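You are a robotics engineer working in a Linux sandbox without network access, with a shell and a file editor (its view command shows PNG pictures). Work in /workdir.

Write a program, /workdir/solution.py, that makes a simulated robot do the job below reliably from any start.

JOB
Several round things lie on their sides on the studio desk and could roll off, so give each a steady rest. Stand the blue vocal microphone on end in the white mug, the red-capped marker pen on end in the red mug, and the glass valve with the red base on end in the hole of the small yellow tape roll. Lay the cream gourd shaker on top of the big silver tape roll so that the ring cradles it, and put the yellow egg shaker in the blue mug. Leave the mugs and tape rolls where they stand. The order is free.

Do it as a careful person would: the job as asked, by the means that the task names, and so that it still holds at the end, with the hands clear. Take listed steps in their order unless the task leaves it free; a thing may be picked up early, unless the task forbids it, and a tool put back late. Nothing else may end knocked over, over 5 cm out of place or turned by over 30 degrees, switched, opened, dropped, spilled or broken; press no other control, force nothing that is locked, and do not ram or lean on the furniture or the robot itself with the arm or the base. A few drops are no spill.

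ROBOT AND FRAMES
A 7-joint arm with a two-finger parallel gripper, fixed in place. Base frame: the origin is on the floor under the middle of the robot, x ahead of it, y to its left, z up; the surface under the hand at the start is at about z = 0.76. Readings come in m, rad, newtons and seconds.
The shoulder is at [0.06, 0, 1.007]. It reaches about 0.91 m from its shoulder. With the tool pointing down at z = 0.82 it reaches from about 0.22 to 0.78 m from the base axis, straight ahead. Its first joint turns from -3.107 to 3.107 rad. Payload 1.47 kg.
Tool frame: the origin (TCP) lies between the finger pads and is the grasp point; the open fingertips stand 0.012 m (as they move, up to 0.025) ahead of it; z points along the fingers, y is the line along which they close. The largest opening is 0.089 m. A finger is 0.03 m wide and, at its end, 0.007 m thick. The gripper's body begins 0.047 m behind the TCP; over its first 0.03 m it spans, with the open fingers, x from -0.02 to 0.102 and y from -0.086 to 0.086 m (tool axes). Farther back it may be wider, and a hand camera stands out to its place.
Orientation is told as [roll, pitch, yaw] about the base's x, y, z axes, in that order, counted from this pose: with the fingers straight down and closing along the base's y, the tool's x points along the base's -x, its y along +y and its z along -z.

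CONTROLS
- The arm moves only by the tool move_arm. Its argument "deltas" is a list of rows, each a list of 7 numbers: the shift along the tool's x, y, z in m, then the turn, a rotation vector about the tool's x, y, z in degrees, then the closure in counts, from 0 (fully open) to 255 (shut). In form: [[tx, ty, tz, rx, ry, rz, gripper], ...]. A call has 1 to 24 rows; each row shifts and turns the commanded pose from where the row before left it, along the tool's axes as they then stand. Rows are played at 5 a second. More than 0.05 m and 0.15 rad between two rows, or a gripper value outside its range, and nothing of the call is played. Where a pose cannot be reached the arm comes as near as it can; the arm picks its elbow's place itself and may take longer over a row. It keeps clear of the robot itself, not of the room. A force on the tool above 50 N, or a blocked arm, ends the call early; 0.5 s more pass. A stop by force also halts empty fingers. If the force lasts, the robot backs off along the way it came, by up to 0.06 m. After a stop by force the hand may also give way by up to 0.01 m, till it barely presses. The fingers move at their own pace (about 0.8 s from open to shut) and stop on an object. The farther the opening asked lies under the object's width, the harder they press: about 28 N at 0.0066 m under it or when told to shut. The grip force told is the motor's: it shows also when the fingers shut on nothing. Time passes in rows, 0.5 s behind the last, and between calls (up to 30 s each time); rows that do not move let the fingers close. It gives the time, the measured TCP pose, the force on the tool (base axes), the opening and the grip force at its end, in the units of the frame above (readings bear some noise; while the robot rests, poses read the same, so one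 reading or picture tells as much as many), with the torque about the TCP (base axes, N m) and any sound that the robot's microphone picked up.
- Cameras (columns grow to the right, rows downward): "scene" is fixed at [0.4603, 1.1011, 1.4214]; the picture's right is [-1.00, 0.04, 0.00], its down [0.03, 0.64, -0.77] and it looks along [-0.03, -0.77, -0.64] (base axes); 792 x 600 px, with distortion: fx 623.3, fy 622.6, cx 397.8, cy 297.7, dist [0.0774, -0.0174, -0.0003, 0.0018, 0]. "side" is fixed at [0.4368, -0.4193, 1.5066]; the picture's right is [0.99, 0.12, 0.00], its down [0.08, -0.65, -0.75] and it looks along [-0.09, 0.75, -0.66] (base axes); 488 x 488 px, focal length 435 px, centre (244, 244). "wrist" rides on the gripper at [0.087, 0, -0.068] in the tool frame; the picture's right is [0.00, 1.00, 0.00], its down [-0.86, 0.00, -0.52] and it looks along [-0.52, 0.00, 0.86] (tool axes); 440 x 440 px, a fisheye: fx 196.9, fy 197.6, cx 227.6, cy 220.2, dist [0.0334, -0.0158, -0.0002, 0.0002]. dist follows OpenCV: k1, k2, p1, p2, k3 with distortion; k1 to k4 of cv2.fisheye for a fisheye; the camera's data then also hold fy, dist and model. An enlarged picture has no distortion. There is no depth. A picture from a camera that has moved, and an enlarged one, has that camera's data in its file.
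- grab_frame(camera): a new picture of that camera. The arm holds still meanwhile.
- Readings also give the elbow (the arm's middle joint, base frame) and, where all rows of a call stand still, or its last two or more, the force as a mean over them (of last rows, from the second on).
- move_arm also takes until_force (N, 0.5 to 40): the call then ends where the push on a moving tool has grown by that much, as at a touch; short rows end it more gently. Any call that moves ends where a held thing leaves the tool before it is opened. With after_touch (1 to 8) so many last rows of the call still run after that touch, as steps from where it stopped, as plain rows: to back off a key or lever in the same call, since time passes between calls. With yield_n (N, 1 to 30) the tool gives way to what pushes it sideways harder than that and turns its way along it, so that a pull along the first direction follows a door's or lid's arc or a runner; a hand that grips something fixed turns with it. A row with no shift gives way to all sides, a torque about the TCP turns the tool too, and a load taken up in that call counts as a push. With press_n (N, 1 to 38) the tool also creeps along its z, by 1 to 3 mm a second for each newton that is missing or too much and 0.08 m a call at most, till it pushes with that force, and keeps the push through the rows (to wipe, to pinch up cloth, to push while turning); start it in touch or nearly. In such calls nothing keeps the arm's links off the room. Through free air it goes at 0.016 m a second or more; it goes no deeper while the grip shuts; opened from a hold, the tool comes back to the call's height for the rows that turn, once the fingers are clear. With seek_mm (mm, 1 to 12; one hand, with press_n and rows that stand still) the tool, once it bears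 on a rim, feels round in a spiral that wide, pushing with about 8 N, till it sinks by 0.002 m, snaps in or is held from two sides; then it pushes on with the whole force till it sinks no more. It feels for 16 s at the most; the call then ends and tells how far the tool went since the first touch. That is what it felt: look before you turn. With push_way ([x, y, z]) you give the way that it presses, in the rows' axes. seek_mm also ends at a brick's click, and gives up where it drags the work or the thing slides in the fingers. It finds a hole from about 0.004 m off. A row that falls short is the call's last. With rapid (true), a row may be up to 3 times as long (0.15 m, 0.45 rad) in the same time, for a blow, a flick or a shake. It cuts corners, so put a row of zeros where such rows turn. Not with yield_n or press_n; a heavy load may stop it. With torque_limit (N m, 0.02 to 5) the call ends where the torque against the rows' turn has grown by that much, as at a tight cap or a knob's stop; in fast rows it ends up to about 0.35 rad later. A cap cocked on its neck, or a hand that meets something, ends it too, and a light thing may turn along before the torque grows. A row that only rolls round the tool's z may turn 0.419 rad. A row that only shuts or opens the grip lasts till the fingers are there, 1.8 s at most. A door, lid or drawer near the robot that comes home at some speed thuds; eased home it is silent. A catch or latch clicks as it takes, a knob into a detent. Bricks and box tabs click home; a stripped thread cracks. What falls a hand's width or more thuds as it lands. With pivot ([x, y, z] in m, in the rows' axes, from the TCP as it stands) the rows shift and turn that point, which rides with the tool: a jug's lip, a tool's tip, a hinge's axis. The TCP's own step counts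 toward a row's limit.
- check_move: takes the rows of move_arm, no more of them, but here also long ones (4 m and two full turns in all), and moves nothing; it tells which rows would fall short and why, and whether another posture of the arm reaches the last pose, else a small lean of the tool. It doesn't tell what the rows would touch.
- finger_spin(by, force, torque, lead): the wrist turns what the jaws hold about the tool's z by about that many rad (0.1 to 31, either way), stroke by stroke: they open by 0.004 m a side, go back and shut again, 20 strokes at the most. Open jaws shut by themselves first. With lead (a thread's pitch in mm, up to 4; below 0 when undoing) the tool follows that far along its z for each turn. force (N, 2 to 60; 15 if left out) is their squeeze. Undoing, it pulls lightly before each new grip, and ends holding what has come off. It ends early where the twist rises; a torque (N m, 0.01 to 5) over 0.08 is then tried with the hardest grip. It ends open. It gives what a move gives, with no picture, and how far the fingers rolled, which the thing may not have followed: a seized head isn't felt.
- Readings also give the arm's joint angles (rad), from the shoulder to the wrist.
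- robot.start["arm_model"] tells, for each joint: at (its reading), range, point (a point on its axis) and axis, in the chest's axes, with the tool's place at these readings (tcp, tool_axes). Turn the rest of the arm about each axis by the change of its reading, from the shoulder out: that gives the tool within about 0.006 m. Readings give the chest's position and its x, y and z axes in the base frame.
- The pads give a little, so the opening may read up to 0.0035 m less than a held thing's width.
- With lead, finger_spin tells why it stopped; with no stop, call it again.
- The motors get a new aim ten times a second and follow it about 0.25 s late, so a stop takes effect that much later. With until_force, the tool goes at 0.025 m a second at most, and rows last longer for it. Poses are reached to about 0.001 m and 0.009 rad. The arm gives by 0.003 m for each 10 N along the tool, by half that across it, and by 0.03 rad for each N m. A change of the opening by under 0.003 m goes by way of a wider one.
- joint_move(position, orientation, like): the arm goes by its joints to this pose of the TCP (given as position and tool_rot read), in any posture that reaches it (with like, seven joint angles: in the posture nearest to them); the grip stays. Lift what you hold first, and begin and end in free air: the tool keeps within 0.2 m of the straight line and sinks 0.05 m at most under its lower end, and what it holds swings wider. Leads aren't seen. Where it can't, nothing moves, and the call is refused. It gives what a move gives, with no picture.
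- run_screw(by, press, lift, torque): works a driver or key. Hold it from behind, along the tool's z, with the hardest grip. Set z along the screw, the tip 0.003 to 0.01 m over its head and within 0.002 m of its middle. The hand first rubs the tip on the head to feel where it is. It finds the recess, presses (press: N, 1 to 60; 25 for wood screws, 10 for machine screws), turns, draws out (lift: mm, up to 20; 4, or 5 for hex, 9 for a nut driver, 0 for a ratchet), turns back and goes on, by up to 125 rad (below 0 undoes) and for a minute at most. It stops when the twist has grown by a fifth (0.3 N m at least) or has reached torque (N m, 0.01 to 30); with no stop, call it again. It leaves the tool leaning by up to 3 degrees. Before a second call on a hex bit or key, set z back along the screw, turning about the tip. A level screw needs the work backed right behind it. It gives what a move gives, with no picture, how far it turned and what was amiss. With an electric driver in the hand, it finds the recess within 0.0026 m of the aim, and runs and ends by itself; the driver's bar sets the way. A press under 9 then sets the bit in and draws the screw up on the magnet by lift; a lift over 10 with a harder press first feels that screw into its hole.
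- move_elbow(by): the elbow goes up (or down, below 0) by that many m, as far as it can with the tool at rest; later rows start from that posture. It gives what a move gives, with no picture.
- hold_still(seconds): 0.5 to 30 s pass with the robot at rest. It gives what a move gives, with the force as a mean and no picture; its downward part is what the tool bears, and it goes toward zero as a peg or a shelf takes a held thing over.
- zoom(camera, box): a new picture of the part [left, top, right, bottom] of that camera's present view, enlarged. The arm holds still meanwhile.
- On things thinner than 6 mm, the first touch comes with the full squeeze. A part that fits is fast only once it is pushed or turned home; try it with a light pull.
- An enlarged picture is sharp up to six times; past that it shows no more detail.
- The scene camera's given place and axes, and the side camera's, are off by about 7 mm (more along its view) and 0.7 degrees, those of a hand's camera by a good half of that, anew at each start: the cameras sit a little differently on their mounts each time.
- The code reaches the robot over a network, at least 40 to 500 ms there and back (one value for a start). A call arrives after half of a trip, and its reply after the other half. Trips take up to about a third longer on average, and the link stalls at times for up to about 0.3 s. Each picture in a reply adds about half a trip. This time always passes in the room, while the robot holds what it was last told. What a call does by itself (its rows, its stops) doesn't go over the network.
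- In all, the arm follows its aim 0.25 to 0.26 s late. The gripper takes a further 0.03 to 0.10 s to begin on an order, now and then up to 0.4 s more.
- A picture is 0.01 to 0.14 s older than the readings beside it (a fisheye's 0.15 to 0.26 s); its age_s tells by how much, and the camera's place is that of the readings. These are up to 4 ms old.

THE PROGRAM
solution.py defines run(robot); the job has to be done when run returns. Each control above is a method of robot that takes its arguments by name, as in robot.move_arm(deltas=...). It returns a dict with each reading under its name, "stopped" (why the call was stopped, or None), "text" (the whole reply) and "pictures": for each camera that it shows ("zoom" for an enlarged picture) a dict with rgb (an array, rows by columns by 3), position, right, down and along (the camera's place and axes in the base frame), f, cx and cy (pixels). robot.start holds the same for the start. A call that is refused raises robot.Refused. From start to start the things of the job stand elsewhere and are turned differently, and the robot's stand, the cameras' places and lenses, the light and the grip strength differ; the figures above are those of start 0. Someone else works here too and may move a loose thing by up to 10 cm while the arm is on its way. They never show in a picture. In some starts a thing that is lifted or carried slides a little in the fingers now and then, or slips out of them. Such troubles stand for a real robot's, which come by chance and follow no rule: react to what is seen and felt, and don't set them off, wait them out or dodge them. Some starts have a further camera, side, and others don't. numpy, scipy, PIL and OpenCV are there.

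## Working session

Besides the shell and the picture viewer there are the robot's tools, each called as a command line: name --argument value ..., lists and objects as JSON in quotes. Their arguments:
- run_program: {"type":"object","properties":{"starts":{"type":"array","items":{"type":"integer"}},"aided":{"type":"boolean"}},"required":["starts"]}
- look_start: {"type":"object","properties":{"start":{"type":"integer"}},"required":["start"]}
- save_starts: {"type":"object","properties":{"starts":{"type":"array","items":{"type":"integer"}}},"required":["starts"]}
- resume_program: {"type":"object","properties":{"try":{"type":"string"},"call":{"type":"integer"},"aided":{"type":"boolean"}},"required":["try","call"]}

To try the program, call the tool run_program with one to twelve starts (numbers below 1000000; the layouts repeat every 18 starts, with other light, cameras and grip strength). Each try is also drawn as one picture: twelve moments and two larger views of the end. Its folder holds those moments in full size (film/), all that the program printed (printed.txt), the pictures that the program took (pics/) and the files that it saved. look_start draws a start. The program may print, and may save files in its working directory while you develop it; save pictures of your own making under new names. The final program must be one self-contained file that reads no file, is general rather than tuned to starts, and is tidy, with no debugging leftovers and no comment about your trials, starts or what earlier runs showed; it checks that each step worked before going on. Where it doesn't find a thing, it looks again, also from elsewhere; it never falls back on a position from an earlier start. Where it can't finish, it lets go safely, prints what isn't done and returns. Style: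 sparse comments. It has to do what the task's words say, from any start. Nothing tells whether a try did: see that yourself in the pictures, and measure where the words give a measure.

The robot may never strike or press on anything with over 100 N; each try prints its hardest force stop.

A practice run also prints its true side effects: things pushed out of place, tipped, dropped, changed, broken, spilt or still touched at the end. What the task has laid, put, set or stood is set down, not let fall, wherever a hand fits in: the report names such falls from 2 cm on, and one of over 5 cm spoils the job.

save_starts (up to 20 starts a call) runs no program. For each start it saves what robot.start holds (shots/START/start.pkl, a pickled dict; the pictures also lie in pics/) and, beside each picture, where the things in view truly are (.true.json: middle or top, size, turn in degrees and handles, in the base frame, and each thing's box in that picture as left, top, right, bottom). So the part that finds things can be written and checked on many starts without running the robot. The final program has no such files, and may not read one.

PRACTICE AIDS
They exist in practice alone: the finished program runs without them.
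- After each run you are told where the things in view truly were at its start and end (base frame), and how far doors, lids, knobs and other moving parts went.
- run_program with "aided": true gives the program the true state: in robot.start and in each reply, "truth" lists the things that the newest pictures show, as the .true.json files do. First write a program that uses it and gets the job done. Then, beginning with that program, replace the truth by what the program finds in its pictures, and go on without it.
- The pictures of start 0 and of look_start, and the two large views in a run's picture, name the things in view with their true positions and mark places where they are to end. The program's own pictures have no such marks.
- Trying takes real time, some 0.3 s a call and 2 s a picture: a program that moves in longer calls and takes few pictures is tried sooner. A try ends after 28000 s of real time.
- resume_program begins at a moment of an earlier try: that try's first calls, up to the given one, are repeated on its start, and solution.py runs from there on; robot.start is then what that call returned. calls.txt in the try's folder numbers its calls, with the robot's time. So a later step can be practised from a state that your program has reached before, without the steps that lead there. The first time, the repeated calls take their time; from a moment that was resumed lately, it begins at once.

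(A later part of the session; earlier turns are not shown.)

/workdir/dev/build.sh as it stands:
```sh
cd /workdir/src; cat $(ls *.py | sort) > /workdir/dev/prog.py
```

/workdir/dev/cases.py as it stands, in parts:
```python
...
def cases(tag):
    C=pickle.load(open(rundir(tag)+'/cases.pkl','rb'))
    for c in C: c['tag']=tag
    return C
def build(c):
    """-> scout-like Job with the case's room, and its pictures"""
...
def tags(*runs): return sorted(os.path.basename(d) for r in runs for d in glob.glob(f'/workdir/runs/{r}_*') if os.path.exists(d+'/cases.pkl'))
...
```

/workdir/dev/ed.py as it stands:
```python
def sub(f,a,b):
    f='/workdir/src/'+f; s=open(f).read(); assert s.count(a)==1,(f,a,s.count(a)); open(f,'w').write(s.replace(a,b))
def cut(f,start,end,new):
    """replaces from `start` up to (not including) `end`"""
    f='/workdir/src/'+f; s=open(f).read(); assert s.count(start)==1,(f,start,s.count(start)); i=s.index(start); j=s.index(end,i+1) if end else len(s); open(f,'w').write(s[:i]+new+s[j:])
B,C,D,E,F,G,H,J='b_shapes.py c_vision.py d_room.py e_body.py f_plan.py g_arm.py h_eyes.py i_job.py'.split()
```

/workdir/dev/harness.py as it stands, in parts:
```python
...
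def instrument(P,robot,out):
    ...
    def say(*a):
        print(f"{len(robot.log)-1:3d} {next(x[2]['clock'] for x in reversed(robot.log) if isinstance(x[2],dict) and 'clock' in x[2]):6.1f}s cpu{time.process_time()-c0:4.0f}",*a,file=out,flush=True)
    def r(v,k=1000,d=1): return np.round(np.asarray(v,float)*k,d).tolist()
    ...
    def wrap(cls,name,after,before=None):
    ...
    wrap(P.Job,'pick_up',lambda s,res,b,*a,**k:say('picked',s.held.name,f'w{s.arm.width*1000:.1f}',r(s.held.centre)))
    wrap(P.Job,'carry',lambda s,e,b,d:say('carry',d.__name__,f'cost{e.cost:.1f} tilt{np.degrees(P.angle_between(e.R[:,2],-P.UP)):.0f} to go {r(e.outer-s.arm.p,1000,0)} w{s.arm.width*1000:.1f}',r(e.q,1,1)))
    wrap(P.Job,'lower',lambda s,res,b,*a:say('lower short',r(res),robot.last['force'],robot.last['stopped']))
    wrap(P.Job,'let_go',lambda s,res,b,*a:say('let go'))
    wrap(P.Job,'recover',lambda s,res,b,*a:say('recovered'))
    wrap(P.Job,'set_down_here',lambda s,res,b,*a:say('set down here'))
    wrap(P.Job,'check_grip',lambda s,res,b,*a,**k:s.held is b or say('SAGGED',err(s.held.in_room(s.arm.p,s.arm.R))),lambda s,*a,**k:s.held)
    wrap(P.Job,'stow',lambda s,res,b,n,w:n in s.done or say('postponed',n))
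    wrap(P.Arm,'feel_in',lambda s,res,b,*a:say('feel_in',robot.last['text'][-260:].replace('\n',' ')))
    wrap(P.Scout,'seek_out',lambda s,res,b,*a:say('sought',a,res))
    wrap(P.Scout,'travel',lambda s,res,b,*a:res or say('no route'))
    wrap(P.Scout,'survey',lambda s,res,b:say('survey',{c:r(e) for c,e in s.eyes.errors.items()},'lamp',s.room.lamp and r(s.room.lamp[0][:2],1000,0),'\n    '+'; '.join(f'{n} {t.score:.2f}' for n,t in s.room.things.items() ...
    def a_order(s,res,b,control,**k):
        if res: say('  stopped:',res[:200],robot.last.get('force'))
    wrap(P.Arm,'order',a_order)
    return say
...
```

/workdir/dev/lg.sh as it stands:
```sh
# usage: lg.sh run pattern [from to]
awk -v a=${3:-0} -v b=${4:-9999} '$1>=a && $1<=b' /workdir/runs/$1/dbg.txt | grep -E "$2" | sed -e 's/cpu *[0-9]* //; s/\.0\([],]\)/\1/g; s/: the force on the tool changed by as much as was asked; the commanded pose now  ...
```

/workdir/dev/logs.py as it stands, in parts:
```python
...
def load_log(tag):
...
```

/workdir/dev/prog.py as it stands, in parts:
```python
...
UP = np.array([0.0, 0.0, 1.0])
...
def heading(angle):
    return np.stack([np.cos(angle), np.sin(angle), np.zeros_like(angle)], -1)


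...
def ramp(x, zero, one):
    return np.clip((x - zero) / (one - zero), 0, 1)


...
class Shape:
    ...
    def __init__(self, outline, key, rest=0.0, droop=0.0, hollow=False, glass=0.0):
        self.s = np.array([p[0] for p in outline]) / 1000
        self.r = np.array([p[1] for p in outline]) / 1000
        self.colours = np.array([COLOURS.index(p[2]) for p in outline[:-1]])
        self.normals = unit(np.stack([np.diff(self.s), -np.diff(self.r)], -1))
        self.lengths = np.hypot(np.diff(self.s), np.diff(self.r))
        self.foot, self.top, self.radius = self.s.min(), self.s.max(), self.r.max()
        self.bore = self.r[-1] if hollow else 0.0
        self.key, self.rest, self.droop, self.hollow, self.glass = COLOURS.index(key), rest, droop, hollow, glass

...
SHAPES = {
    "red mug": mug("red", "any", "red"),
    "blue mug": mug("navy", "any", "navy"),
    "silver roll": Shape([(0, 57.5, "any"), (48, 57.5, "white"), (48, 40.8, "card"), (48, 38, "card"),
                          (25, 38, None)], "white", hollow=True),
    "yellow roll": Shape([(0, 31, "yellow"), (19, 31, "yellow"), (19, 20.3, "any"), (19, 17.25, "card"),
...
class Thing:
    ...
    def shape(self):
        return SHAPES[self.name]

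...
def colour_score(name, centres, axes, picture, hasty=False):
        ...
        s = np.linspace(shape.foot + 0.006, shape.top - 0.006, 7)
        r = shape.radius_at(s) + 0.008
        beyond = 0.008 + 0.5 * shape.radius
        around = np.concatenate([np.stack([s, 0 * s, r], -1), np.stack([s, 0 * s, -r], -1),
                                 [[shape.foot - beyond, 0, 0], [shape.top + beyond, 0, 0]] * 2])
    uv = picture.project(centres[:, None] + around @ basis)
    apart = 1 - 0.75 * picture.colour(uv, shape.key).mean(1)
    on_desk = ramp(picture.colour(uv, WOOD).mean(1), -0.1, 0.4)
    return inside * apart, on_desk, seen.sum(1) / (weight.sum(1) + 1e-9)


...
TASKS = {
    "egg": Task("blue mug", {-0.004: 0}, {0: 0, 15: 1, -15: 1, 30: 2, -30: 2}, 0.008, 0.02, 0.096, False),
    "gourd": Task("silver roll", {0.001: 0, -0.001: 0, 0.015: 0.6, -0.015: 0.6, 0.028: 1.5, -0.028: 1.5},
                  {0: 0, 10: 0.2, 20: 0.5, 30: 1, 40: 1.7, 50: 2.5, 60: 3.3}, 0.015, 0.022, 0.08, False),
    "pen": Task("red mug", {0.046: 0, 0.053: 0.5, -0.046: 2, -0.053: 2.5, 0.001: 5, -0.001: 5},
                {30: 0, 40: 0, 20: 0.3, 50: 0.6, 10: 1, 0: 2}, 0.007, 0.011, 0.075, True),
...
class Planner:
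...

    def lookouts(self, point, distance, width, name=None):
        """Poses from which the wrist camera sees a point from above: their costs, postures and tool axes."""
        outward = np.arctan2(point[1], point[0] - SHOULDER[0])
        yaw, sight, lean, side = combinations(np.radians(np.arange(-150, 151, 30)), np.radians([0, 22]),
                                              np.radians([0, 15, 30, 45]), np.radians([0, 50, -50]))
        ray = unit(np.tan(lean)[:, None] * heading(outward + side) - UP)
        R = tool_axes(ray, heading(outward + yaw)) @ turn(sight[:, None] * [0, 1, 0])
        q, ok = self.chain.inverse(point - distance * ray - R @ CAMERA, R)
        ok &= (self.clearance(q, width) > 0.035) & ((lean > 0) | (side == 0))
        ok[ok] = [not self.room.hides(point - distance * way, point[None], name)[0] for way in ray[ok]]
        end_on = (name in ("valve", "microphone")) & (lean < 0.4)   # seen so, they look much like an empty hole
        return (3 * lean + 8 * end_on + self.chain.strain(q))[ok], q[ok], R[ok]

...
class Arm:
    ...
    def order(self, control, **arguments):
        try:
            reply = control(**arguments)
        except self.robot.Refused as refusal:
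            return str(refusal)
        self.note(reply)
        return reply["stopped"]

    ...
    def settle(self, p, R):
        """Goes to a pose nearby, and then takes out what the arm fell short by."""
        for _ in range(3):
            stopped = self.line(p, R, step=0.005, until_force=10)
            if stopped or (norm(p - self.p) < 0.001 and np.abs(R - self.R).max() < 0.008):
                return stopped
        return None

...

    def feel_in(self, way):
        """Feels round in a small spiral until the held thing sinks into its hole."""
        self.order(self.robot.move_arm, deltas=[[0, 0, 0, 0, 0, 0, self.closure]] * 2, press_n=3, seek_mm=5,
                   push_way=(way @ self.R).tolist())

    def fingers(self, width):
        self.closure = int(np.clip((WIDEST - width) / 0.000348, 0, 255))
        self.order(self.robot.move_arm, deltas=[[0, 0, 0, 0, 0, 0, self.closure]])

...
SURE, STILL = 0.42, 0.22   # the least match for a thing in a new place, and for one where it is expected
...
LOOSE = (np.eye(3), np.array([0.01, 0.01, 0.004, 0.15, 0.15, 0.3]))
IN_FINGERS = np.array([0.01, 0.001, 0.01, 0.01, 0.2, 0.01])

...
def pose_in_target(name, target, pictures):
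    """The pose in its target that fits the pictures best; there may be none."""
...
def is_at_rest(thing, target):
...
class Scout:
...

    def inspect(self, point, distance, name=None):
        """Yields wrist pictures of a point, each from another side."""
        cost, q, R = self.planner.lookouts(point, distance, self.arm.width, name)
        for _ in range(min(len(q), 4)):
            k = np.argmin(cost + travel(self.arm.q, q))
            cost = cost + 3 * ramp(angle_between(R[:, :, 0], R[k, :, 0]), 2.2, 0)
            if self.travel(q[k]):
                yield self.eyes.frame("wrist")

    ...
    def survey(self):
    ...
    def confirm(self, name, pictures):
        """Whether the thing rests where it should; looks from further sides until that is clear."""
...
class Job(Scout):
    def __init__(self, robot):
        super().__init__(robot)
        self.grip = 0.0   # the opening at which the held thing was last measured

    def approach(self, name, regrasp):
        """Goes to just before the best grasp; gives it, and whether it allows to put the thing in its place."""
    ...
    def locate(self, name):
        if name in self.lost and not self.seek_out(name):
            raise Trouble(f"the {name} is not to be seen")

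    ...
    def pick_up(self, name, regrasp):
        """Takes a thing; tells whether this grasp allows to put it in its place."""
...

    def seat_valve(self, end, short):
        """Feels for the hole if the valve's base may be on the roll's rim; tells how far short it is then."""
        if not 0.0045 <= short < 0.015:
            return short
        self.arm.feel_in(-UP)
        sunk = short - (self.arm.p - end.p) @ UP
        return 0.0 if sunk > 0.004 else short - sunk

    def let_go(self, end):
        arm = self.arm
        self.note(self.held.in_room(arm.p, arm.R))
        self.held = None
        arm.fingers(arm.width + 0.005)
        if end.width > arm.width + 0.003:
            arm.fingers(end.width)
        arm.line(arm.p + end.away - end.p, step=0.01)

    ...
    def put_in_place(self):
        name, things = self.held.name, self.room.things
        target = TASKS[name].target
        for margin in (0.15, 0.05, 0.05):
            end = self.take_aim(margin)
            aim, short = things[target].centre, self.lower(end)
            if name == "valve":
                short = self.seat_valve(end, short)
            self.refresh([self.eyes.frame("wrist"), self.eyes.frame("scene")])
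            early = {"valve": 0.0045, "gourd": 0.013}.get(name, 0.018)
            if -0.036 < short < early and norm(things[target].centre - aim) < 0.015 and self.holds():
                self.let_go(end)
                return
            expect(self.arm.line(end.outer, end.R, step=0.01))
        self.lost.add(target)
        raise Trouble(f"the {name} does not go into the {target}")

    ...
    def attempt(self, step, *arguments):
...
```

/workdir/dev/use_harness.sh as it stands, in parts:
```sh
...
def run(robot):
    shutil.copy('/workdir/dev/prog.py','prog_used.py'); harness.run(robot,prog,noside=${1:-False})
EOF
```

View /workdir/v/a.png

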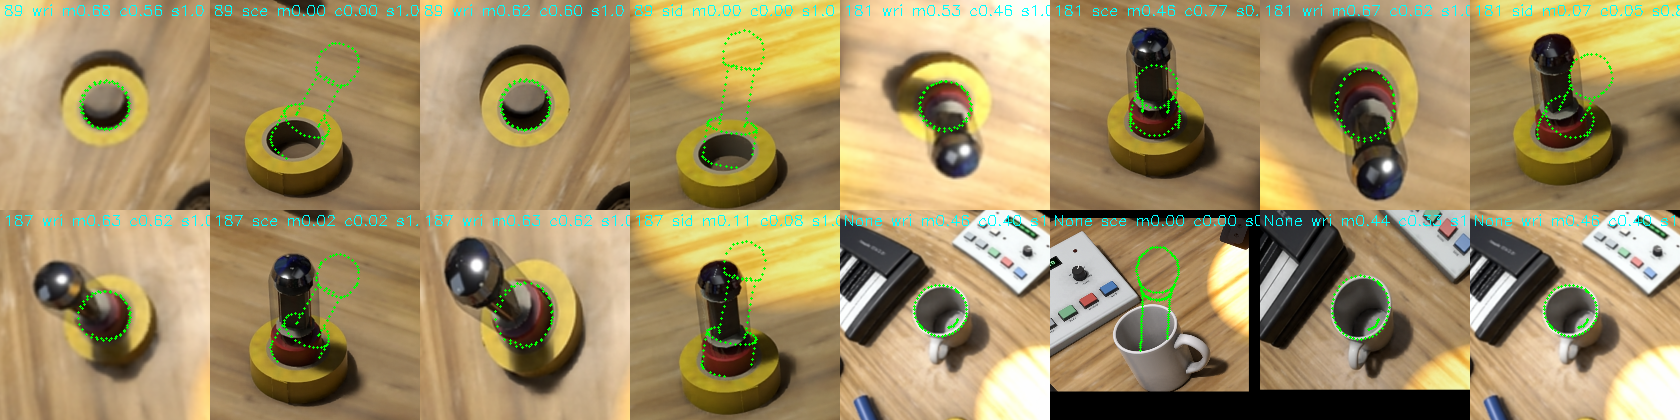

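```bash
cd /workdir; export OPENBLAS_NUM_THREADS=1; python - <<'E'
import sys; sys.path.insert(0,'dev')
from ed import *
sub(C,'''    return inside * apart, on_desk, seen.sum(1) / (weight.sum(1) + 1e-9)
''','''    share = seen.sum(1) / (weight.sum(1) + 1e-9)
    if shape.slender:   # seen end on, it looks like any round hole
        share *= ramp(far / np.hypot(far, height), 0.15, 0.35)
    return inside * apart, on_desk, share
''')
sub(B,'''        self.bore = self.r[-1] if hollow else 0.0
''','''        self.bore, self.slender = self.r[-1] if hollow else 0.0, self.top > 3 * self.radius
''')
sub(F,'''        end_on = (name in ("valve", "microphone")) & (lean < 0.4)   # seen so, they look much like an empty hole
''','''        end_on = SHAPES[name].slender & (lean < 0.4)
''')
sub(F,"def lookouts(self, point, distance, width, name=None):","def lookouts(self, point, distance, width, name):")
sub(J,"def inspect(self, point, distance, name=None):","def inspect(self, point, distance, name):")
E
sh dev/build.sh; python dev/t_vrest.py 023 024; cat > dev/t_rest.py <<'E'
"""Old and new verdicts on the other things in their targets."""
import sys; sys.path.insert(0,'/workdir/dev')
from cases import *
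from multiprocessing import Pool
def one(tag):
    out=[]
    for c in cases(tag):
        n=c['name']
        if c['kind']!='rest' or n=='valve': continue
        job,pics=build(c); tg=job.room.things[TASKS[n].target]; f=pose_in_target(n,tg,pics)
        out.append((tag,c['call'],n,tag[:3]=='024',c['thing'][3],f[0].score if f else 0,bool(f and is_at_rest(f[0],tg)),len(pics)))
    return out
if __name__=='__main__':
    R=sum(Pool(2).map(one,tags(*sys.argv[1:])),[])
    for n in list(TASKS)[:4]:
        for empty in (True,False):
            U=np.array([r[4:7] for r in R if r[2]==n and r[3]==empty],float)
            if len(U): print(n,'empty' if empty else 'full',len(U),'old',np.percentile(U[:,0],[0,10,50,100]).round(2),'new',np.percentile(U[:,1],[0,10,50,100]).round(2),'not at rest',int(np.sum(U[:,2]==0)),'of them sure',int(np.sum((U[:,2]==0)&(U[:,1]>SURE))))
E
python dev/t_rest.py 020 021 023 024
```

```text
023_start112 185 up True s0.41 err1 lean1 trueoff2 wr0.00 sc0.47 wr0.00 si0.27
023_start112 208 up True s0.41 err6 lean10 trueoff2 wr0.13 sc0.47 wr0.13 si0.22
EMPTY 12 score pct [0.08 0.1  0.11 0.12 0.2 ] err [178.2 336.9 352.5]
up 40 score pct [0.41 0.52 0.64 0.71 0.76] err [1.  1.5 5.9]
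LEAN 20 score pct [0.52 0.59 0.64 0.68 0.73] err [1.8 2.9 3. ]
egg empty 18 old [0.01 0.02 0.02 0.05] new [0.01 0.02 0.02 0.05] not at rest 0 of them sure 0
egg full 69 old [0.03 0.13 0.6  0.88] new [0.02 0.08 0.59 0.88] not at rest 0 of them sure 0
gourd empty 18 old [0.02 0.02 0.1  0.14] new [0.02 0.02 0.1  0.14] not at rest 1 of them sure 0
gourd full 34 old [0.31 0.38 0.49 0.76] new [0.31 0.38 0.49 0.76] not at rest 0 of them sure 0
pen empty 18 old [0.03 0.08 0.12 0.2 ] new [0.03 0.08 0.12 0.2 ] not at rest 0 of them sure 0
pen full 39 old [0.24 0.37 0.59 0.75] new [0.18 0.37 0.59 0.75] not at rest 0 of them sure 0
microphone empty 17 old [0.02 0.03 0.13 0.44] new [0.02 0.03 0.07 0.14] not at rest 0 of them sure 0
microphone full 40 old [0.27 0.41 0.48 0.68] new [0.24 0.39 0.49 0.69] not at rest 0 of them sure 0
```

```bash
cd /workdir; export OPENBLAS_NUM_THREADS=1; python - <<'E'
import sys; sys.path.insert(0,'dev')
from ed import *
cut(G,'''    def feel_in(self, way):''','''    def fingers(''','''    def press_down(self, **options):
        self.order(self.robot.move_arm, deltas=[[0, 0, 0, 0, 0, 0, self.closure]] * 4, press_n=4,
                   push_way=(-UP @ self.R).tolist(), **options)

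''')
cut(J,'''    def seat_valve(self''','''    def let_go(''','''    def seat_valve(self, end, short):
        """Eases the valve in if its base has stopped on the roll's rim; tells how far short it is then."""
        for options in [{}] + [{"seek_mm": 5}] * self.may_spiral:
            if SEATED <= short < 0.015:
                self.arm.press_down(**options)
                left = (self.arm.p - end.p) @ UP
                short = 0.0 if left < short - 0.004 else left
                if options and short:
                    self.may_spiral = False   # a spiral that runs its full course can turn the roll
        return short

''')
sub(J,'''        self.grip = 0.0   # the opening at which the held thing was last measured
''','''        self.grip = 0.0   # the opening at which the held thing was last measured
        self.may_spiral = True
''')
sub(J,'''early = {"valve": 0.0045,''','''early = {"valve": SEATED,''')
sub(J,'''IN_FINGERS = ''','''SEATED = 0.0045   # a valve that stops shorter of its place than this is on the roll's rim
IN_FINGERS = ''')
s=open('dev/harness.py').read()
s=s.replace("wrap(P.Arm,'feel_in',lambda s,res,b,*a:say('feel_in',robot.last['text'][-260:].replace('\\n',' ')))","wrap(P.Arm,'press_down',lambda s,res,b,**k:say('feel',k,r(s.p-b),robot.last['force'],str(robot.last['stopped'])[:50]),lambda s,**k:s.p)")
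open('dev/harness.py','w').write(s)
E
sh dev/build.sh; grep -n "press_down" dev/harness.py | cut -c1-80; cat > solution.py <<'E'
import os,sys,shutil; os.environ['OPENBLAS_NUM_THREADS']='1'; sys.path.insert(0,'/workdir/dev')
import prog,harness,numpy as np
from dataclasses import replace
def run(robot):
    rng=np.random.default_rng(); J=prog.Job
    def work(s):
        s.survey()
        for n in ('egg','gourd','pen','microphone'): del prog.TASKS[n]
        s.attempt(s.stow,'valve',False)
        def again():
            s.done.clear(); s.locate('valve'); s.pick_up('valve',False); s.put_in_place(); s.confirm('valve',[])
        for _ in range(4): s.attempt(again)
        s.survey=lambda:None; w(s)
    w=J.work; J.work=work
    ta=J.take_aim
    def take_aim(s,m):
        e=ta(s,m); d=0.0025*prog.heading(rng.uniform(0,6.3)); s.arm.settle(e.outer+d,e.R); return replace(e,p=e.p+d,outer=e.outer+d,away=e.away+d)
    J.take_aim=take_aim
    shutil.copy('/workdir/dev/prog.py','prog_used.py'); harness.run(robot,prog,noside=rng.random()<0.5)
E
```

```text
84:    wrap(P.Arm,'press_down',lambda s,res,b,**k:say('feel',k,r(s.p-b),robot.la
```

run_program --starts '[110,102,107,112]' --aided true

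```text
start 110: the program ran to its end; ended at 316 s after 192 calls; force stops 0; side effects: none; picture: runs/025_start110/film.png
truly, at the start (base frame, m): gourd shaker middle [0.385, -0.373, 0.795], turned -82.0 degrees; duct tape middle [0.416, -0.181, 0.784], turned -96.0 degrees; egg shaker middle [0.523, 0.133, 0.781], turned -67.0 degrees; mug middle [0.873, 0.17, 0.807], turned 0.0 degrees; marker pen middle [0.741, 0.177, 0.769], turned 135.0 degrees; mug middle [0.432, 0.011, 0.807], turned -156.0 degrees; vocal microphone middle [0.811, 0.023, 0.784], turned -105.0 degrees; mug middle [0.773, -0.241, 0.807], turned 157.0 degrees; amplifier valve middle [0.407, 0.162, 0.775], turned 163.0 degrees; insulating tape middle [0.652, -0.089, 0.769], turned -167.0 degrees; desk writing board middle [0.596, -0.008, 0.679], slid to 0.0 (shut 0.0, open 0.32)
truly, at the end (base frame, m): gourd shaker middle [0.385, -0.373, 0.795], turned -82.0 degrees; duct tape middle [0.416, -0.181, 0.784], turned -96.0 degrees; egg shaker middle [0.523, 0.133, 0.781], turned -67.0 degrees; mug middle [0.873, 0.17, 0.807], turned 0.0 degrees; marker pen middle [0.741, 0.177, 0.769], turned 135.0 degrees; mug middle [0.432, 0.011, 0.807], turned -156.0 degrees; vocal microphone middle [0.811, 0.023, 0.784], turned -105.0 degrees; mug middle [0.773, -0.241, 0.807], turned 157.0 degrees; amplifier valve middle [0.653, -0.099, 0.807], turned 9.0 degrees; insulating tape middle [0.652, -0.098, 0.769], turned -169.0 degrees
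truly, parts that move: desk writing board slides from 0 (shut) to 320 (open) mm: 0 at the start, 0 to 0 on the way, 0 at the end; right gooseneck lamp switch turns from 0 (shut) to 38 (open) degrees: 38 at the start, 38 to 38 on the way, 38 at the end; keyboard c six key turns from 0 (shut) to 2 (open) degrees: -0 at the start, -0 to -0 on the way, -0 at the end; keyboard b five key turns from 0 (shut) to 2 (open) degrees: -0 at the start, -0 to -0 on the way, -0 at the end; keyboard a five key turns from 0 (shut) to 2 (open) degrees: -0 at the start, -0 to -0 on the way, -0 at the end; keyboard a sharp five key turns from 0 (shut) to 2 (open) degrees: -0 at the start, -0 to -0 on the way, -0 at the end; transport remote save button slides from 0 (shut) to 4 (open) mm: -0 at the start, -0 to -0 on the way, -0 at the end; transport remote record button slides from 0 (shut) to 4 (open) mm: -0 at the start, -0 to -0 on the way, -0 at the end
All five things are at rest.
wall 244s cpu 32s calls 192 rss 197MB

start 102: the program ran to its end; ended at 347 s after 207 calls; force stops 0; side effects: none; picture: runs/025_start102/film.png
truly, at the start (base frame, m): gourd shaker middle [0.677, 0.158, 0.795], turned 51.0 degrees; duct tape middle [0.412, 0.158, 0.784], turned -98.0 degrees; egg shaker middle [0.078, 0.465, 0.781], turned 170.0 degrees; mug middle [0.49, 0.667, 0.807], turned 45.0 degrees; marker pen middle [0.256, 0.563, 0.769], turned -69.0 degrees; mug middle [0.27, 0.228, 0.807], turned -125.0 degrees; vocal microphone middle [0.525, 0.476, 0.784], turned -131.0 degrees; mug middle [0.716, 0.377, 0.807], turned -75.0 degrees; amplifier valve middle [0.406, 0.397, 0.775], turned 152.0 degrees; insulating tape middle [0.534, 0.315, 0.769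], turned -135.0 degrees; right gooseneck lamp switch middle [0.597, -0.01, 0.789], turned to 38.0 degrees (shut 0.0, open 38.0)
truly, at the end (base frame, m): gourd shaker middle [0.677, 0.158, 0.795], turned 51.0 degrees; duct tape middle [0.412, 0.158, 0.784], turned -98.0 degrees; egg shaker middle [0.078, 0.465, 0.781], turned 170.0 degrees; mug middle [0.49, 0.667, 0.807], turned 45.0 degrees; marker pen middle [0.256, 0.563, 0.769], turned -69.0 degrees; mug middle [0.27, 0.228, 0.807], turned -125.0 degrees; vocal microphone middle [0.525, 0.476, 0.784], turned -131.0 degrees; mug middle [0.716, 0.377, 0.807], turned -75.0 degrees; amplifier valve middle [0.542, 0.3, 0.807], turned 38.0 degrees; insulating tape middle [0.542, 0.299, 0.769], turned -136.0 degrees
truly, parts that move: right gooseneck lamp switch turns from 0 (shut) to 38 (open) degrees: 38 at the start, 38 to 38 on the way, 38 at the end; transport remote save button slides from 0 (shut) to 4 (open) mm: -0 at the start, -0 to -0 on the way, -0 at the end; transport remote tempo knob turns from 0 (shut) to 270 (open) degrees: 180 at the start, 180 to 180 on the way, 180 at the end; transport remote record button slides from 0 (shut) to 4 (open) mm: -0 at the start, -0 to -0 on the way, -0 at the end; transport remote play button slides from 0 (shut) to 4 (open) mm: -0 at the start, -0 to -0 on the way, -0 at the end; desk writing board slides from 0 (shut) to 320 (open) mm: 0 at the start, 0 to 0 on the way, 0 at the end; keyboard c six key turns from 0 (shut) to 2 (open) degrees: -0 at the start, -0 to -0 on the way, -0 at the end; transport remote stop button slides from 0 (shut) to 4 (open) mm: -0 at the start, -0 to -0 on the way, -0 at the end
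All five things are at rest.
wall 270s cpu 42s calls 207 rss 218MB

start 107: the program ran to its end; ended at 279 s after 215 calls; force stops 0; side effects: none; picture: runs/025_start107/film.png
truly, at the start (base frame, m): gourd shaker middle [0.701, 0.153, 0.795], turned 4.0 degrees; duct tape middle [0.504, -0.001, 0.784], turned 153.0 degrees; egg shaker middle [0.159, 0.401, 0.781], turned -54.0 degrees; mug middle [0.56, 0.587, 0.807], turned 14.0 degrees; marker pen middle [0.401, 0.511, 0.769], turned -10.0 degrees; mug middle [0.314, 0.275, 0.807], turned 17.0 degrees; vocal microphone middle [0.577, 0.416, 0.784], turned -29.0 degrees; mug middle [0.788, 0.33, 0.807], turned 17.0 degrees; amplifier valve middle [0.432, 0.332, 0.775], turned -135.0 degrees; insulating tape middle [0.573, 0.276, 0.769], turned -135.0 degrees
truly, at the end (base frame, m): gourd shaker middle [0.701, 0.153, 0.795], turned 4.0 degrees; duct tape middle [0.504, -0.001, 0.784], turned 153.0 degrees; egg shaker middle [0.159, 0.401, 0.781], turned -54.0 degrees; mug middle [0.56, 0.587, 0.807], turned 14.0 degrees; marker pen middle [0.401, 0.511, 0.769], turned -10.0 degrees; mug middle [0.314, 0.275, 0.807], turned 17.0 degrees; vocal microphone middle [0.577, 0.416, 0.784], turned -29.0 degrees; mug middle [0.788, 0.33, 0.807], turned 17.0 degrees; amplifier valve middle [0.576, 0.28, 0.807], turned 160.0 degrees; insulating tape middle [0.575, 0.279, 0.769], turned -136.0 degrees
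truly, parts that move: right gooseneck lamp switch turns from 0 (shut) to 38 (open) degrees: 38 at the start, 38 to 38 on the way, 38 at the end; desk writing board slides from 0 (shut) to 320 (open) mm: 0 at the start, 0 to 0 on the way, 0 at the end; keyboard c six key turns from 0 (shut) to 2 (open) degrees: -0 at the start, -0 to -0 on the way, -0 at the end; transport remote save button slides from 0 (shut) to 4 (open) mm: -0 at the start, -0 to -0 on the way, -0 at the end; keyboard b five key turns from 0 (shut) to 2 (open) degrees: -0 at the start, -0 to -0 on the way, -0 at the end; transport remote record button slides from 0 (shut) to 4 (open) mm: -0 at the start, -0 to -0 on the way, -0 at the end; transport remote tempo knob turns from 0 (shut) to 270 (open) degrees: 180 at the start, 180 to 180 on the way, 180 at the end; transport remote play button slides from 0 (shut) to 4 (open) mm: -0 at the start, -0 to -0 on the way, -0 at the end
Trouble: the valve has slid in the fingers
REFUSED joint_move it found no way there; nothing moved
All five things are at rest.
wall 236s cpu 36s calls 215 rss 220MB

start 112: the program ran to its end; ended at 289 s after 204 calls; force stops 0; side effects: none; picture: runs/025_start112/film.png
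truly, at the start (base frame, m): gourd shaker middle [0.779, -0.021, 0.795], turned 88.0 degrees; duct tape middle [0.609, 0.047, 0.784], turned 67.0 degrees; egg shaker middle [0.42, 0.194, 0.781], turned -29.0 degrees; mug middle [0.33, 0.396, 0.807], turned 90.0 degrees; marker pen middle [0.273, 0.23, 0.769], turned 91.0 degrees; mug middle [0.452, -0.11, 0.807], turned -172.0 degrees; vocal microphone middle [0.526, 0.312, 0.784], turned -113.0 degrees; mug middle [0.745, 0.345, 0.807], turned -43.0 degrees; amplifier valve middle [0.451, 0.063, 0.775], turned -157.0 degrees; insulating tape middle [0.61, 0.178, 0.769], turned -90.0 degrees
truly, at the end (base frame, m): gourd shaker middle [0.779, -0.021, 0.795], turned 88.0 degrees; duct tape middle [0.609, 0.047, 0.784], turned 67.0 degrees; egg shaker middle [0.42, 0.194, 0.781], turned -29.0 degrees; mug middle [0.33, 0.396, 0.807], turned 90.0 degrees; marker pen middle [0.273, 0.23, 0.769], turned 91.0 degrees; mug middle [0.452, -0.11, 0.807], turned -172.0 degrees; vocal microphone middle [0.526, 0.312, 0.784], turned -113.0 degrees; mug middle [0.745, 0.345, 0.807], turned -43.0 degrees; amplifier valve middle [0.603, 0.166, 0.807], turned 51.0 degrees; insulating tape middle [0.602, 0.167, 0.769], turned -111.0 degrees
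truly, parts that move: keyboard c six key turns from 0 (shut) to 2 (open) degrees: -0 at the start, -0 to -0 on the way, -0 at the end; keyboard b five key turns from 0 (shut) to 2 (open) degrees: -0 at the start, -0 to -0 on the way, -0 at the end; keyboard a five key turns from 0 (shut) to 2 (open) degrees: -0 at the start, -0 to -0 on the way, -0 at the end; keyboard a sharp five key turns from 0 (shut) to 2 (open) degrees: -0 at the start, -0 to -0 on the way, -0 at the end; keyboard g five key turns from 0 (shut) to 2 (open) degrees: -0 at the start, -0 to -0 on the way, -0 at the end; transport remote save button slides from 0 (shut) to 4 (open) mm: -0 at the start, -0 to -0 on the way, -0 at the end; transport remote record button slides from 0 (shut) to 4 (open) mm: -0 at the start, -0 to -0 on the way, -0 at the end; right gooseneck lamp switch turns from 0 (shut) to 38 (open) degrees: 38 at the start, 38 to 38 on the way, 38 at the end
All five things are at rest.
wall 242s cpu 41s calls 204 rss 216MB
```

```bash
cd /workdir; for t in 110 102 107 112; do echo == $t; sh dev/lg.sh 025_start$t 'TROUBLE|BUG|lower|feel|at_rest valve.*False' | cut -c1-120 | sed 's/stopped in row.*//'; done
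```

```text
== 110
 39   72.5s lower short 9.5 [0.7,-0.6,1.5] 
 40   74.2s feel {} [0.2,0.1,-0.1] [-0.9,-0.1,3.5] None
 41   77.7s feel {'seek_mm': 5} [-1.3,0.7,-8] [0.6,0.3,0.6] 
 72  123.1s lower short 6.5 [-0.4,-0.1,-0.3] 
 73  124.7s feel {} [-0.5,0.3,-0.1] [-0.9,0,3.6] None
 74  129.9s feel {'seek_mm': 5} [-0.1,-3.7,-7.7] [0.3,-1.2,1.2] 
104  172.0s lower short 6.5 [-0.5,0.8,0.3] 
105  173.7s feel {} [-0.5,-0.1,-0.1] [-0.8,0.6,3.3] None
106  178.7s feel {'seek_mm': 5} [-1,-1.4,-7.9] [-0.4,0.5,1] 
134  217.3s lower short 9.8 [0.4,0.3,0] 
135  218.9s feel {} [0.1,0.6,0] [0,0.7,3.7] None
136  234.1s feel {'seek_mm': 5} [1.7,5,-9.2] [-0.4,0.2,0.7] 
167  276.2s lower short 8.9 [0,0,0.1] 
168  277.9s feel {} [0,0.1,-0.2] [-0.4,-0.2,2.8] None
169  286.2s feel {'seek_mm': 5} [-2.4,-1.7,-7.5] [0.3,-0.1,0.7] 
== 102
 41   81.5s lower short 7.4 [1.2,0.4,0.6] 
 42   83.3s feel {} [-0.2,0.1,0] [0.5,-0.7,4.6] None
 43   89.1s feel {'seek_mm': 5} [-1.2,-2,-8.3] [-0.6,-0.2,-0.6] 
 78  142.1s lower short 6.8 [0.3,0.3,0.6] 
 79  143.8s feel {} [-0.1,-0.5,-0.3] [-0.8,0,2.2] None
 80  150.3s feel {'seek_mm': 5} [-1.3,-0.6,-6.4] [-0.5,-0.5,0.4] 
112  197.1s lower short 5.4 [0.4,-0.4,0.5] 
113  198.8s feel {} [0.1,0.4,-0.2] [-1.5,-0.3,3.4] None
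114  204.0s feel {'seek_mm': 5} [-2.3,-1.2,-6.7] [0.1,0.4,1.6] 
145  249.1s lower short 6.4 [0.1,0,0.5] 
146  250.8s feel {} [-0.1,-0.1,-0.1] [-0.9,0.4,3.2] None
147  259.7s feel {'seek_mm': 5} [-2.3,-1.4,-7.5] [0.2,0.5,0.6] 
179  305.2s lower short 5.3 [-0.2,0.6,0.4] 
180  306.9s feel {} [-0.1,0.1,-0.1] [0.4,0.3,3.6] None
181  312.6s feel {'seek_mm': 5} [-2.5,-1.3,-7] [0,0.1,0.4] 
== 107
 37   63.3s lower short 7.1 [0.6,1.1,0] 
 38   64.7s feel {} [0,0.2,-0.1] [-1,-0.7,2.9] None
 39   68.0s feel {'seek_mm': 5} [-0.1,-1.3,-7.8] [0.1,0.5,1.1] 
 80  114.7s lower short 5.8 [-0.2,0.1,0.3] 
113  165.4s lower short 6.3 [0.2,-0.6,0.1] 
114  166.8s feel {} [0.7,0.1,-0.1] [-1.1,-0.3,4.6] None
115  172.9s feel {'seek_mm': 5} [-4.1,4,-7.6] [0.6,-1,1.5] 
150  208.7s lower short 6.4 [0.1,-0.6,1.2] 
151  210.1s feel {} [-0.3,0.2,0] [0,-0.5,4] None
152  214.7s feel {'seek_mm': 5} [-0.5,-2.9,-7.8] [-0.1,-0.7,-0.2] 
187  249.3s lower short 5.9 [-0.2,0.2,0] 
188  250.7s feel {} [-1,-0.7,0] [-0.8,-0.5,3.9] None
189  255.4s feel {'seek_mm': 5} [0.7,-3.3,-7.7] [-0.3,0.2,0.9] 
== 112
 37   69.9s lower short 7.1 [0.2,-0.2,2] 
 38   71.4s feel {} [0.2,0.2,0] [-1.4,-0.2,4.5] None
 39   89.4s feel {'seek_mm': 5} [-2.9,-4.5,-8] [1.1,-0.5,3.8] None
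 74  130.8s lower short 7.4 [-0.2,-0.2,0.8] 
 75  132.2s feel {} [0.3,0.7,-0.3] [0.8,-0.5,2.6] None
 76  136.3s feel {'seek_mm': 5} [0.4,1.2,-7.7] [0.2,0.5,0.7] 
109  171.7s lower short 6.8 [0.1,-0.1,0.8] 
110  173.1s feel {} [0.1,0.1,-0.1] [-1.4,-0.4,3.3] None
111  179.2s feel {'seek_mm': 5} [-2.4,-1.4,-7.6] [-0.1,0.4,1.2] 
142  216.5s lower short 6.7 [-0.2,0.2,0] 
143  217.9s feel {} [1.1,-0.4,-0.1] [0.9,0.4,3.4] None
144  221.7s feel {'seek_mm': 5} [-1.8,-0.6,-7.4] [0.5,0.2,0.7] 
176  255.5s lower short 6.0 [0.5,0,0.8] 
177  256.9s feel {} [0.2,-0.1,-0.1] [-1.1,-1.1,2.7] None
178  263.1s feel {'seek_mm': 5} [-3.1,0,-7.5] [-0.7,-0.6,0.8] 
```

```bash
cd /workdir; export OPENBLAS_NUM_THREADS=1; python - <<'E'
import sys; sys.path.insert(0,'dev')
from ed import *
from logs import *
L=load_log('025_start112'); t=L[39][2]['text']; print(t[t.index('the tool went'):][:70])
cut(G,'''    def press_down(self''','''    def fingers(''','''    def press_down(self, **options):
        return self.order(self.robot.move_arm, deltas=[[0, 0, 0, 0, 0, 0, self.closure]] * 6,
                          push_way=(-UP @ self.R).tolist(), **options)

''')
cut(J,'''    def seat_valve(self''','''    def let_go(''','''    def seat_valve(self, end, short):
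        """Eases the valve in if its base has stopped on the roll's rim; tells how far short it is then."""
        def sunk():
            return short - (self.arm.p - end.p) @ UP

        if not SEATED <= short < 0.015:
            return short
        self.arm.press_down(press_n=9)
        if sunk() < 0.004 and self.may_spiral:
            # A spiral that runs its full course can turn the roll a little, so none follows such a one.
            self.may_spiral = self.arm.press_down(press_n=3, seek_mm=5) is not None
        return 0.0 if sunk() > 0.004 else short - sunk()

''')
E
sh dev/build.sh; sed -i 's/d=0.0025\*/d=0.001*/' solution.py;  sh dev/lg.sh 025_start107 '.' 72 100 | cut -c1-170
```

```text
the tool went since the first touch: [-0.0022, -0.0047, -0.0002]
chest
 72  106.0s carry layings cost1.0 tilt16 to go [-0,0,-1] w30.9 [0.7,0.3,-0,2.2,0.4,0.6,1.8]
 76  107.0s gauge valve 0.61 [0,0.64,0] moved [2.4,0.2,14.7] 19.4deg err[-1,7,0] yaw -81/-81 elev 19/tilt24 z[0.777,0.844] w30.9
 78  110.4s carry layings cost1.3 tilt36 to go [0,0,-1] w30.9 [0.5,0.1,0,2.5,1.2,0.5,0.9]
 80  114.7s   stopped: stopped in row 7 [-0.2,0.1,0.3]
 80  114.7s lower short 5.8 [-0.2,0.1,0.3] stopped in row 7
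 83  118.6s let go
 86  119.6s find valve n2 True 0.62 at [443,286] err[-0,2,0] yaw -88/-89 elev 0/tilt0 z[0.76,0.791]
 89  123.1s recovered
 91  127.8s choose valve final cost0.0 tilt40 pitch40 s23 w55 [0.3,0.1,-0.1,2.4,1.1,0.8,-2.2]
 94  128.9s find valve n2 True 0.61 at [442,284] err[-1,-0,0] yaw -88/-89 elev 0/tilt0 z[0.76,0.791]
 98  136.2s picked valve w30.7 [7.6,-0,25.9]
```

run_program --starts '[112,130,102,120]' --aided true

```text
start 112: the program ran to its end; ended at 251 s after 197 calls; force stops 0; side effects: none; picture: runs/026_start112/film.png
truly, at the start (base frame, m): gourd shaker middle [0.779, -0.021, 0.795], turned 88.0 degrees; duct tape middle [0.609, 0.047, 0.784], turned 67.0 degrees; egg shaker middle [0.42, 0.194, 0.781], turned -29.0 degrees; mug middle [0.33, 0.396, 0.807], turned 90.0 degrees; marker pen middle [0.273, 0.23, 0.769], turned 91.0 degrees; mug middle [0.452, -0.11, 0.807], turned -172.0 degrees; vocal microphone middle [0.526, 0.312, 0.784], turned -113.0 degrees; mug middle [0.745, 0.345, 0.807], turned -43.0 degrees; amplifier valve middle [0.451, 0.063, 0.775], turned -157.0 degrees; insulating tape middle [0.61, 0.178, 0.769], turned -90.0 degrees
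truly, at the end (base frame, m): gourd shaker middle [0.779, -0.021, 0.795], turned 88.0 degrees; duct tape middle [0.609, 0.047, 0.784], turned 67.0 degrees; egg shaker middle [0.42, 0.194, 0.781], turned -29.0 degrees; mug middle [0.33, 0.396, 0.807], turned 90.0 degrees; marker pen middle [0.273, 0.23, 0.769], turned 91.0 degrees; mug middle [0.452, -0.11, 0.807], turned -172.0 degrees; vocal microphone middle [0.526, 0.312, 0.784], turned -113.0 degrees; mug middle [0.745, 0.345, 0.807], turned -43.0 degrees; amplifier valve middle [0.607, 0.176, 0.807], turned 62.0 degrees; insulating tape middle [0.608, 0.178, 0.769], turned -90.0 degrees
truly, parts that move: keyboard c six key turns from 0 (shut) to 2 (open) degrees: -0 at the start, -0 to -0 on the way, -0 at the end; keyboard b five key turns from 0 (shut) to 2 (open) degrees: -0 at the start, -0 to -0 on the way, -0 at the end; keyboard a five key turns from 0 (shut) to 2 (open) degrees: -0 at the start, -0 to -0 on the way, -0 at the end; keyboard a sharp five key turns from 0 (shut) to 2 (open) degrees: -0 at the start, -0 to -0 on the way, -0 at the end; keyboard g five key turns from 0 (shut) to 2 (open) degrees: -0 at the start, -0 to -0 on the way, -0 at the end; transport remote save button slides from 0 (shut) to 4 (open) mm: -0 at the start, -0 to -0 on the way, -0 at the end; transport remote record button slides from 0 (shut) to 4 (open) mm: -0 at the start, -0 to -0 on the way, -0 at the end; right gooseneck lamp switch turns from 0 (shut) to 38 (open) degrees: 38 at the start, 38 to 38 on the way, 38 at the end
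All five things are at rest.
wall 211s cpu 38s calls 197 rss 201MB

start 130: the program ran to its end; ended at 298 s after 236 calls; force stops 0; side effects: none; picture: runs/026_start130/film.png
truly, at the start (base frame, m): gourd shaker middle [0.779, -0.021, 0.795], turned 88.0 degrees; duct tape middle [0.609, 0.047, 0.784], turned 67.0 degrees; egg shaker middle [0.42, 0.194, 0.781], turned -29.0 degrees; mug middle [0.33, 0.396, 0.807], turned 90.0 degrees; marker pen middle [0.273, 0.23, 0.769], turned 91.0 degrees; mug middle [0.452, -0.11, 0.807], turned -172.0 degrees; vocal microphone middle [0.526, 0.312, 0.784], turned -113.0 degrees; mug middle [0.745, 0.345, 0.807], turned -43.0 degrees; amplifier valve middle [0.451, 0.063, 0.775], turned -157.0 degrees; insulating tape middle [0.61, 0.178, 0.769], turned -90.0 degrees; desk writing board middle [0.508, 0.146, 0.679], slid to 0.0 (shut 0.0, open 0.32)
truly, at the end (base frame, m): gourd shaker middle [0.779, -0.021, 0.795], turned 88.0 degrees; duct tape middle [0.569, 0.079, 0.784], turned 67.0 degrees; egg shaker middle [0.42, 0.194, 0.781], turned -29.0 degrees; mug middle [0.33, 0.396, 0.807], turned 90.0 degrees; marker pen middle [0.273, 0.23, 0.769], turned 91.0 degrees; mug middle [0.452, -0.11, 0.807], turned -172.0 degrees; vocal microphone middle [0.526, 0.312, 0.784], turned -113.0 degrees; mug middle [0.745, 0.345, 0.807], turned -43.0 degrees; amplifier valve middle [0.609, 0.178, 0.807], turned 54.0 degrees; insulating tape middle [0.609, 0.179, 0.769], turned -91.0 degrees
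truly, parts that move: desk writing board slides from 0 (shut) to 320 (open) mm: 0 at the start, 0 to 0 on the way, 0 at the end; keyboard c six key turns from 0 (shut) to 2 (open) degrees: -0 at the start, -0 to -0 on the way, -0 at the end; keyboard b five key turns from 0 (shut) to 2 (open) degrees: -0 at the start, -0 to -0 on the way, -0 at the end; keyboard a five key turns from 0 (shut) to 2 (open) degrees: -0 at the start, -0 to -0 on the way, -0 at the end; keyboard a sharp five key turns from 0 (shut) to 2 (open) degrees: -0 at the start, -0 to -0 on the way, -0 at the end; transport remote save button slides from 0 (shut) to 4 (open) mm: -0 at the start, -0 to -0 on the way, -0 at the end; transport remote record button slides from 0 (shut) to 4 (open) mm: -0 at the start, -0 to -0 on the way, -0 at the end; transport remote tempo knob turns from 0 (shut) to 270 (open) degrees: 180 at the start, 180 to 180 on the way, 180 at the end
Trouble: the valve has slid in the fingers
Trouble: the valve has slid in the fingers
All five things are at rest.
wall 252s cpu 44s calls 236 rss 219MB

start 102: the program ran to its end; ended at 309 s after 188 calls; force stops 0; side effects: none; picture: runs/026_start102/film.png
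truly, at the start (base frame, m): gourd shaker middle [0.677, 0.158, 0.795], turned 51.0 degrees; duct tape middle [0.412, 0.158, 0.784], turned -98.0 degrees; egg shaker middle [0.078, 0.465, 0.781], turned 170.0 degrees; mug middle [0.49, 0.667, 0.807], turned 45.0 degrees; marker pen middle [0.256, 0.563, 0.769], turned -69.0 degrees; mug middle [0.27, 0.228, 0.807], turned -125.0 degrees; vocal microphone middle [0.525, 0.476, 0.784], turned -131.0 degrees; mug middle [0.716, 0.377, 0.807], turned -75.0 degrees; amplifier valve middle [0.406, 0.397, 0.775], turned 152.0 degrees; insulating tape middle [0.534, 0.315, 0.769], turned -135.0 degrees; right gooseneck lamp switch middle [0.597, -0.01, 0.789], turned to 38.0 degrees (shut 0.0, open 38.0)
truly, at the end (base frame, m): gourd shaker middle [0.677, 0.158, 0.795], turned 51.0 degrees; duct tape middle [0.412, 0.158, 0.784], turned -98.0 degrees; egg shaker middle [0.078, 0.465, 0.781], turned 170.0 degrees; mug middle [0.49, 0.667, 0.807], turned 45.0 degrees; marker pen middle [0.256, 0.563, 0.769], turned -69.0 degrees; mug middle [0.27, 0.228, 0.807], turned -125.0 degrees; vocal microphone middle [0.525, 0.476, 0.784], turned -131.0 degrees; mug middle [0.716, 0.377, 0.807], turned -75.0 degrees; amplifier valve middle [0.534, 0.32, 0.807], turned 42.0 degrees; insulating tape middle [0.535, 0.319, 0.769], turned -138.0 degrees
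truly, parts that move: right gooseneck lamp switch turns from 0 (shut) to 38 (open) degrees: 38 at the start, 38 to 38 on the way, 38 at the end; transport remote save button slides from 0 (shut) to 4 (open) mm: -0 at the start, -0 to -0 on the way, -0 at the end; transport remote tempo knob turns from 0 (shut) to 270 (open) degrees: 180 at the start, 180 to 180 on the way, 180 at the end; transport remote record button slides from 0 (shut) to 4 (open) mm: -0 at the start, -0 to -0 on the way, -0 at the end; transport remote play button slides from 0 (shut) to 4 (open) mm: -0 at the start, -0 to -0 on the way, -0 at the end; desk writing board slides from 0 (shut) to 320 (open) mm: 0 at the start, 0 to 0 on the way, 0 at the end; keyboard c six key turns from 0 (shut) to 2 (open) degrees: -0 at the start, -0 to -0 on the way, -0 at the end; transport remote stop button slides from 0 (shut) to 4 (open) mm: -0 at the start, -0 to -0 on the way, -0 at the end
Trouble: the fingers missed the valve
Trouble: the valve has slid in the fingers
All five things are at rest.
wall 230s cpu 33s calls 188 rss 213MB

start 120: the program ran to its end; ended at 237 s after 197 calls; force stops 0; side effects: none; picture: runs/026_start120/film.png
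truly, at the start (base frame, m): gourd shaker middle [0.677, 0.158, 0.795], turned 51.0 degrees; duct tape middle [0.412, 0.158, 0.784], turned -98.0 degrees; egg shaker middle [0.078, 0.465, 0.781], turned 170.0 degrees; mug middle [0.49, 0.667, 0.807], turned 45.0 degrees; marker pen middle [0.256, 0.563, 0.769], turned -69.0 degrees; mug middle [0.271, 0.228, 0.807], turned -125.0 degrees; vocal microphone middle [0.525, 0.476, 0.784], turned -131.0 degrees; mug middle [0.716, 0.377, 0.807], turned -75.0 degrees; amplifier valve middle [0.406, 0.397, 0.775], turned 152.0 degrees; insulating tape middle [0.534, 0.315, 0.769], turned -135.0 degrees
truly, at the end (base frame, m): gourd shaker middle [0.677, 0.158, 0.795], turned 51.0 degrees; duct tape middle [0.412, 0.158, 0.784], turned -98.0 degrees; egg shaker middle [0.078, 0.465, 0.781], turned 170.0 degrees; mug middle [0.49, 0.667, 0.807], turned 45.0 degrees; marker pen middle [0.256, 0.563, 0.769], turned -69.0 degrees; mug middle [0.271, 0.228, 0.807], turned -125.0 degrees; vocal microphone middle [0.525, 0.476, 0.784], turned -131.0 degrees; mug middle [0.716, 0.377, 0.807], turned -75.0 degrees; amplifier valve middle [0.535, 0.316, 0.807], turned 5.0 degrees; insulating tape middle [0.534, 0.315, 0.769], turned -135.0 degrees
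truly, parts that move: desk writing board slides from 0 (shut) to 320 (open) mm: 0 at the start, 0 to 0 on the way, 0 at the end; transport remote save button slides from 0 (shut) to 4 (open) mm: -0 at the start, -0 to -0 on the way, -0 at the end; transport remote record button slides from 0 (shut) to 4 (open) mm: -0 at the start, -0 to -0 on the way, -0 at the end; keyboard c six key turns from 0 (shut) to 2 (open) degrees: -0 at the start, -0 to -0 on the way, -0 at the end; transport remote tempo knob turns from 0 (shut) to 270 (open) degrees: 180 at the start, 180 to 180 on the way, 180 at the end; transport remote play button slides from 0 (shut) to 4 (open) mm: -0 at the start, -0 to -0 on the way, -0 at the end; transport remote stop button slides from 0 (shut) to 4 (open) mm: -0 at the start, -0 to -0 on the way, -0 at the end; keyboard b five key turns from 0 (shut) to 2 (open) degrees: -0 at the start, -0 to -0 on the way, -0 at the end
Trouble: the valve has slid in the fingers
All five things are at rest.
wall 208s cpu 40s calls 197 rss 221MB
```

```bash
cd /workdir; for t in 112 130 102 120; do echo == $t; sh dev/lg.sh 026_start$t 'TROUBLE|BUG|lower|feel|at_rest valve.*False' | cut -c1-120 | sed 's/stopped in row.*//'; done
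```

```text
== 112
 39   70.3s lower short -1.3 [0.6,-0.4,-0.9] 
 73  108.4s lower short -1.7 [0,-0.6,0.7] 
105  144.0s lower short -2.2 [-0.7,-0.4,1.5] 
136  183.2s lower short -1.1 [0.9,-0.4,-0.3] 
171  225.7s lower short -1.4 [0.7,-0.2,0.6] 
== 130
 38   68.5s lower short -0.9 [0.3,0.6,0.4] 
 79  114.6s lower short 20.1 [-0.2,0.5,1] 
109  154.3s lower short -1.1 [-1,-0.5,0.3] 
139  189.2s lower short 7.3 [-0.2,-0.7,0.5] 
140  191.0s feel {'press_n': 9} [0.2,-0.3,-8.1] [-3.4,-0.5,9.2] None
167  218.8s carry TROUBLE no way to put the valve down
208  272.9s lower short -0.3 [0.6,0.2,1] 
== 102
 27   57.8s pick_up TROUBLE the fingers missed the valve
 65  117.0s lower short -0.7 [-0.5,0.1,0.5] 
 95  165.1s lower short 5.3 [0.5,-0.5,0.1] 
 96  167.2s feel {'press_n': 9} [0.3,0.4,-0.2] [-1.3,-1.1,7.4] None
 97  171.8s feel {'press_n': 3,'seek_mm': 5} [0,0.5,-6] [-0.4,0.5,0.5] 
134  229.1s lower short 17.7 [-0.4,0.3,-0.3] 
165  278.4s lower short -1.1 [-0.2,-0.3,0.6] 
== 120
 37   64.0s lower short 0.3 [-0.9,0.1,1.4] 
 80  108.1s lower short 0.5 [-1.4,-0.5,0.5] 
110  146.3s lower short -1.9 [-0.5,-0.1,0.6] 
140  179.4s lower short -1.8 [0.5,-0.4,0.4] 
171  213.8s lower short -2.0 [0.8,0.6,0.5] 
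```

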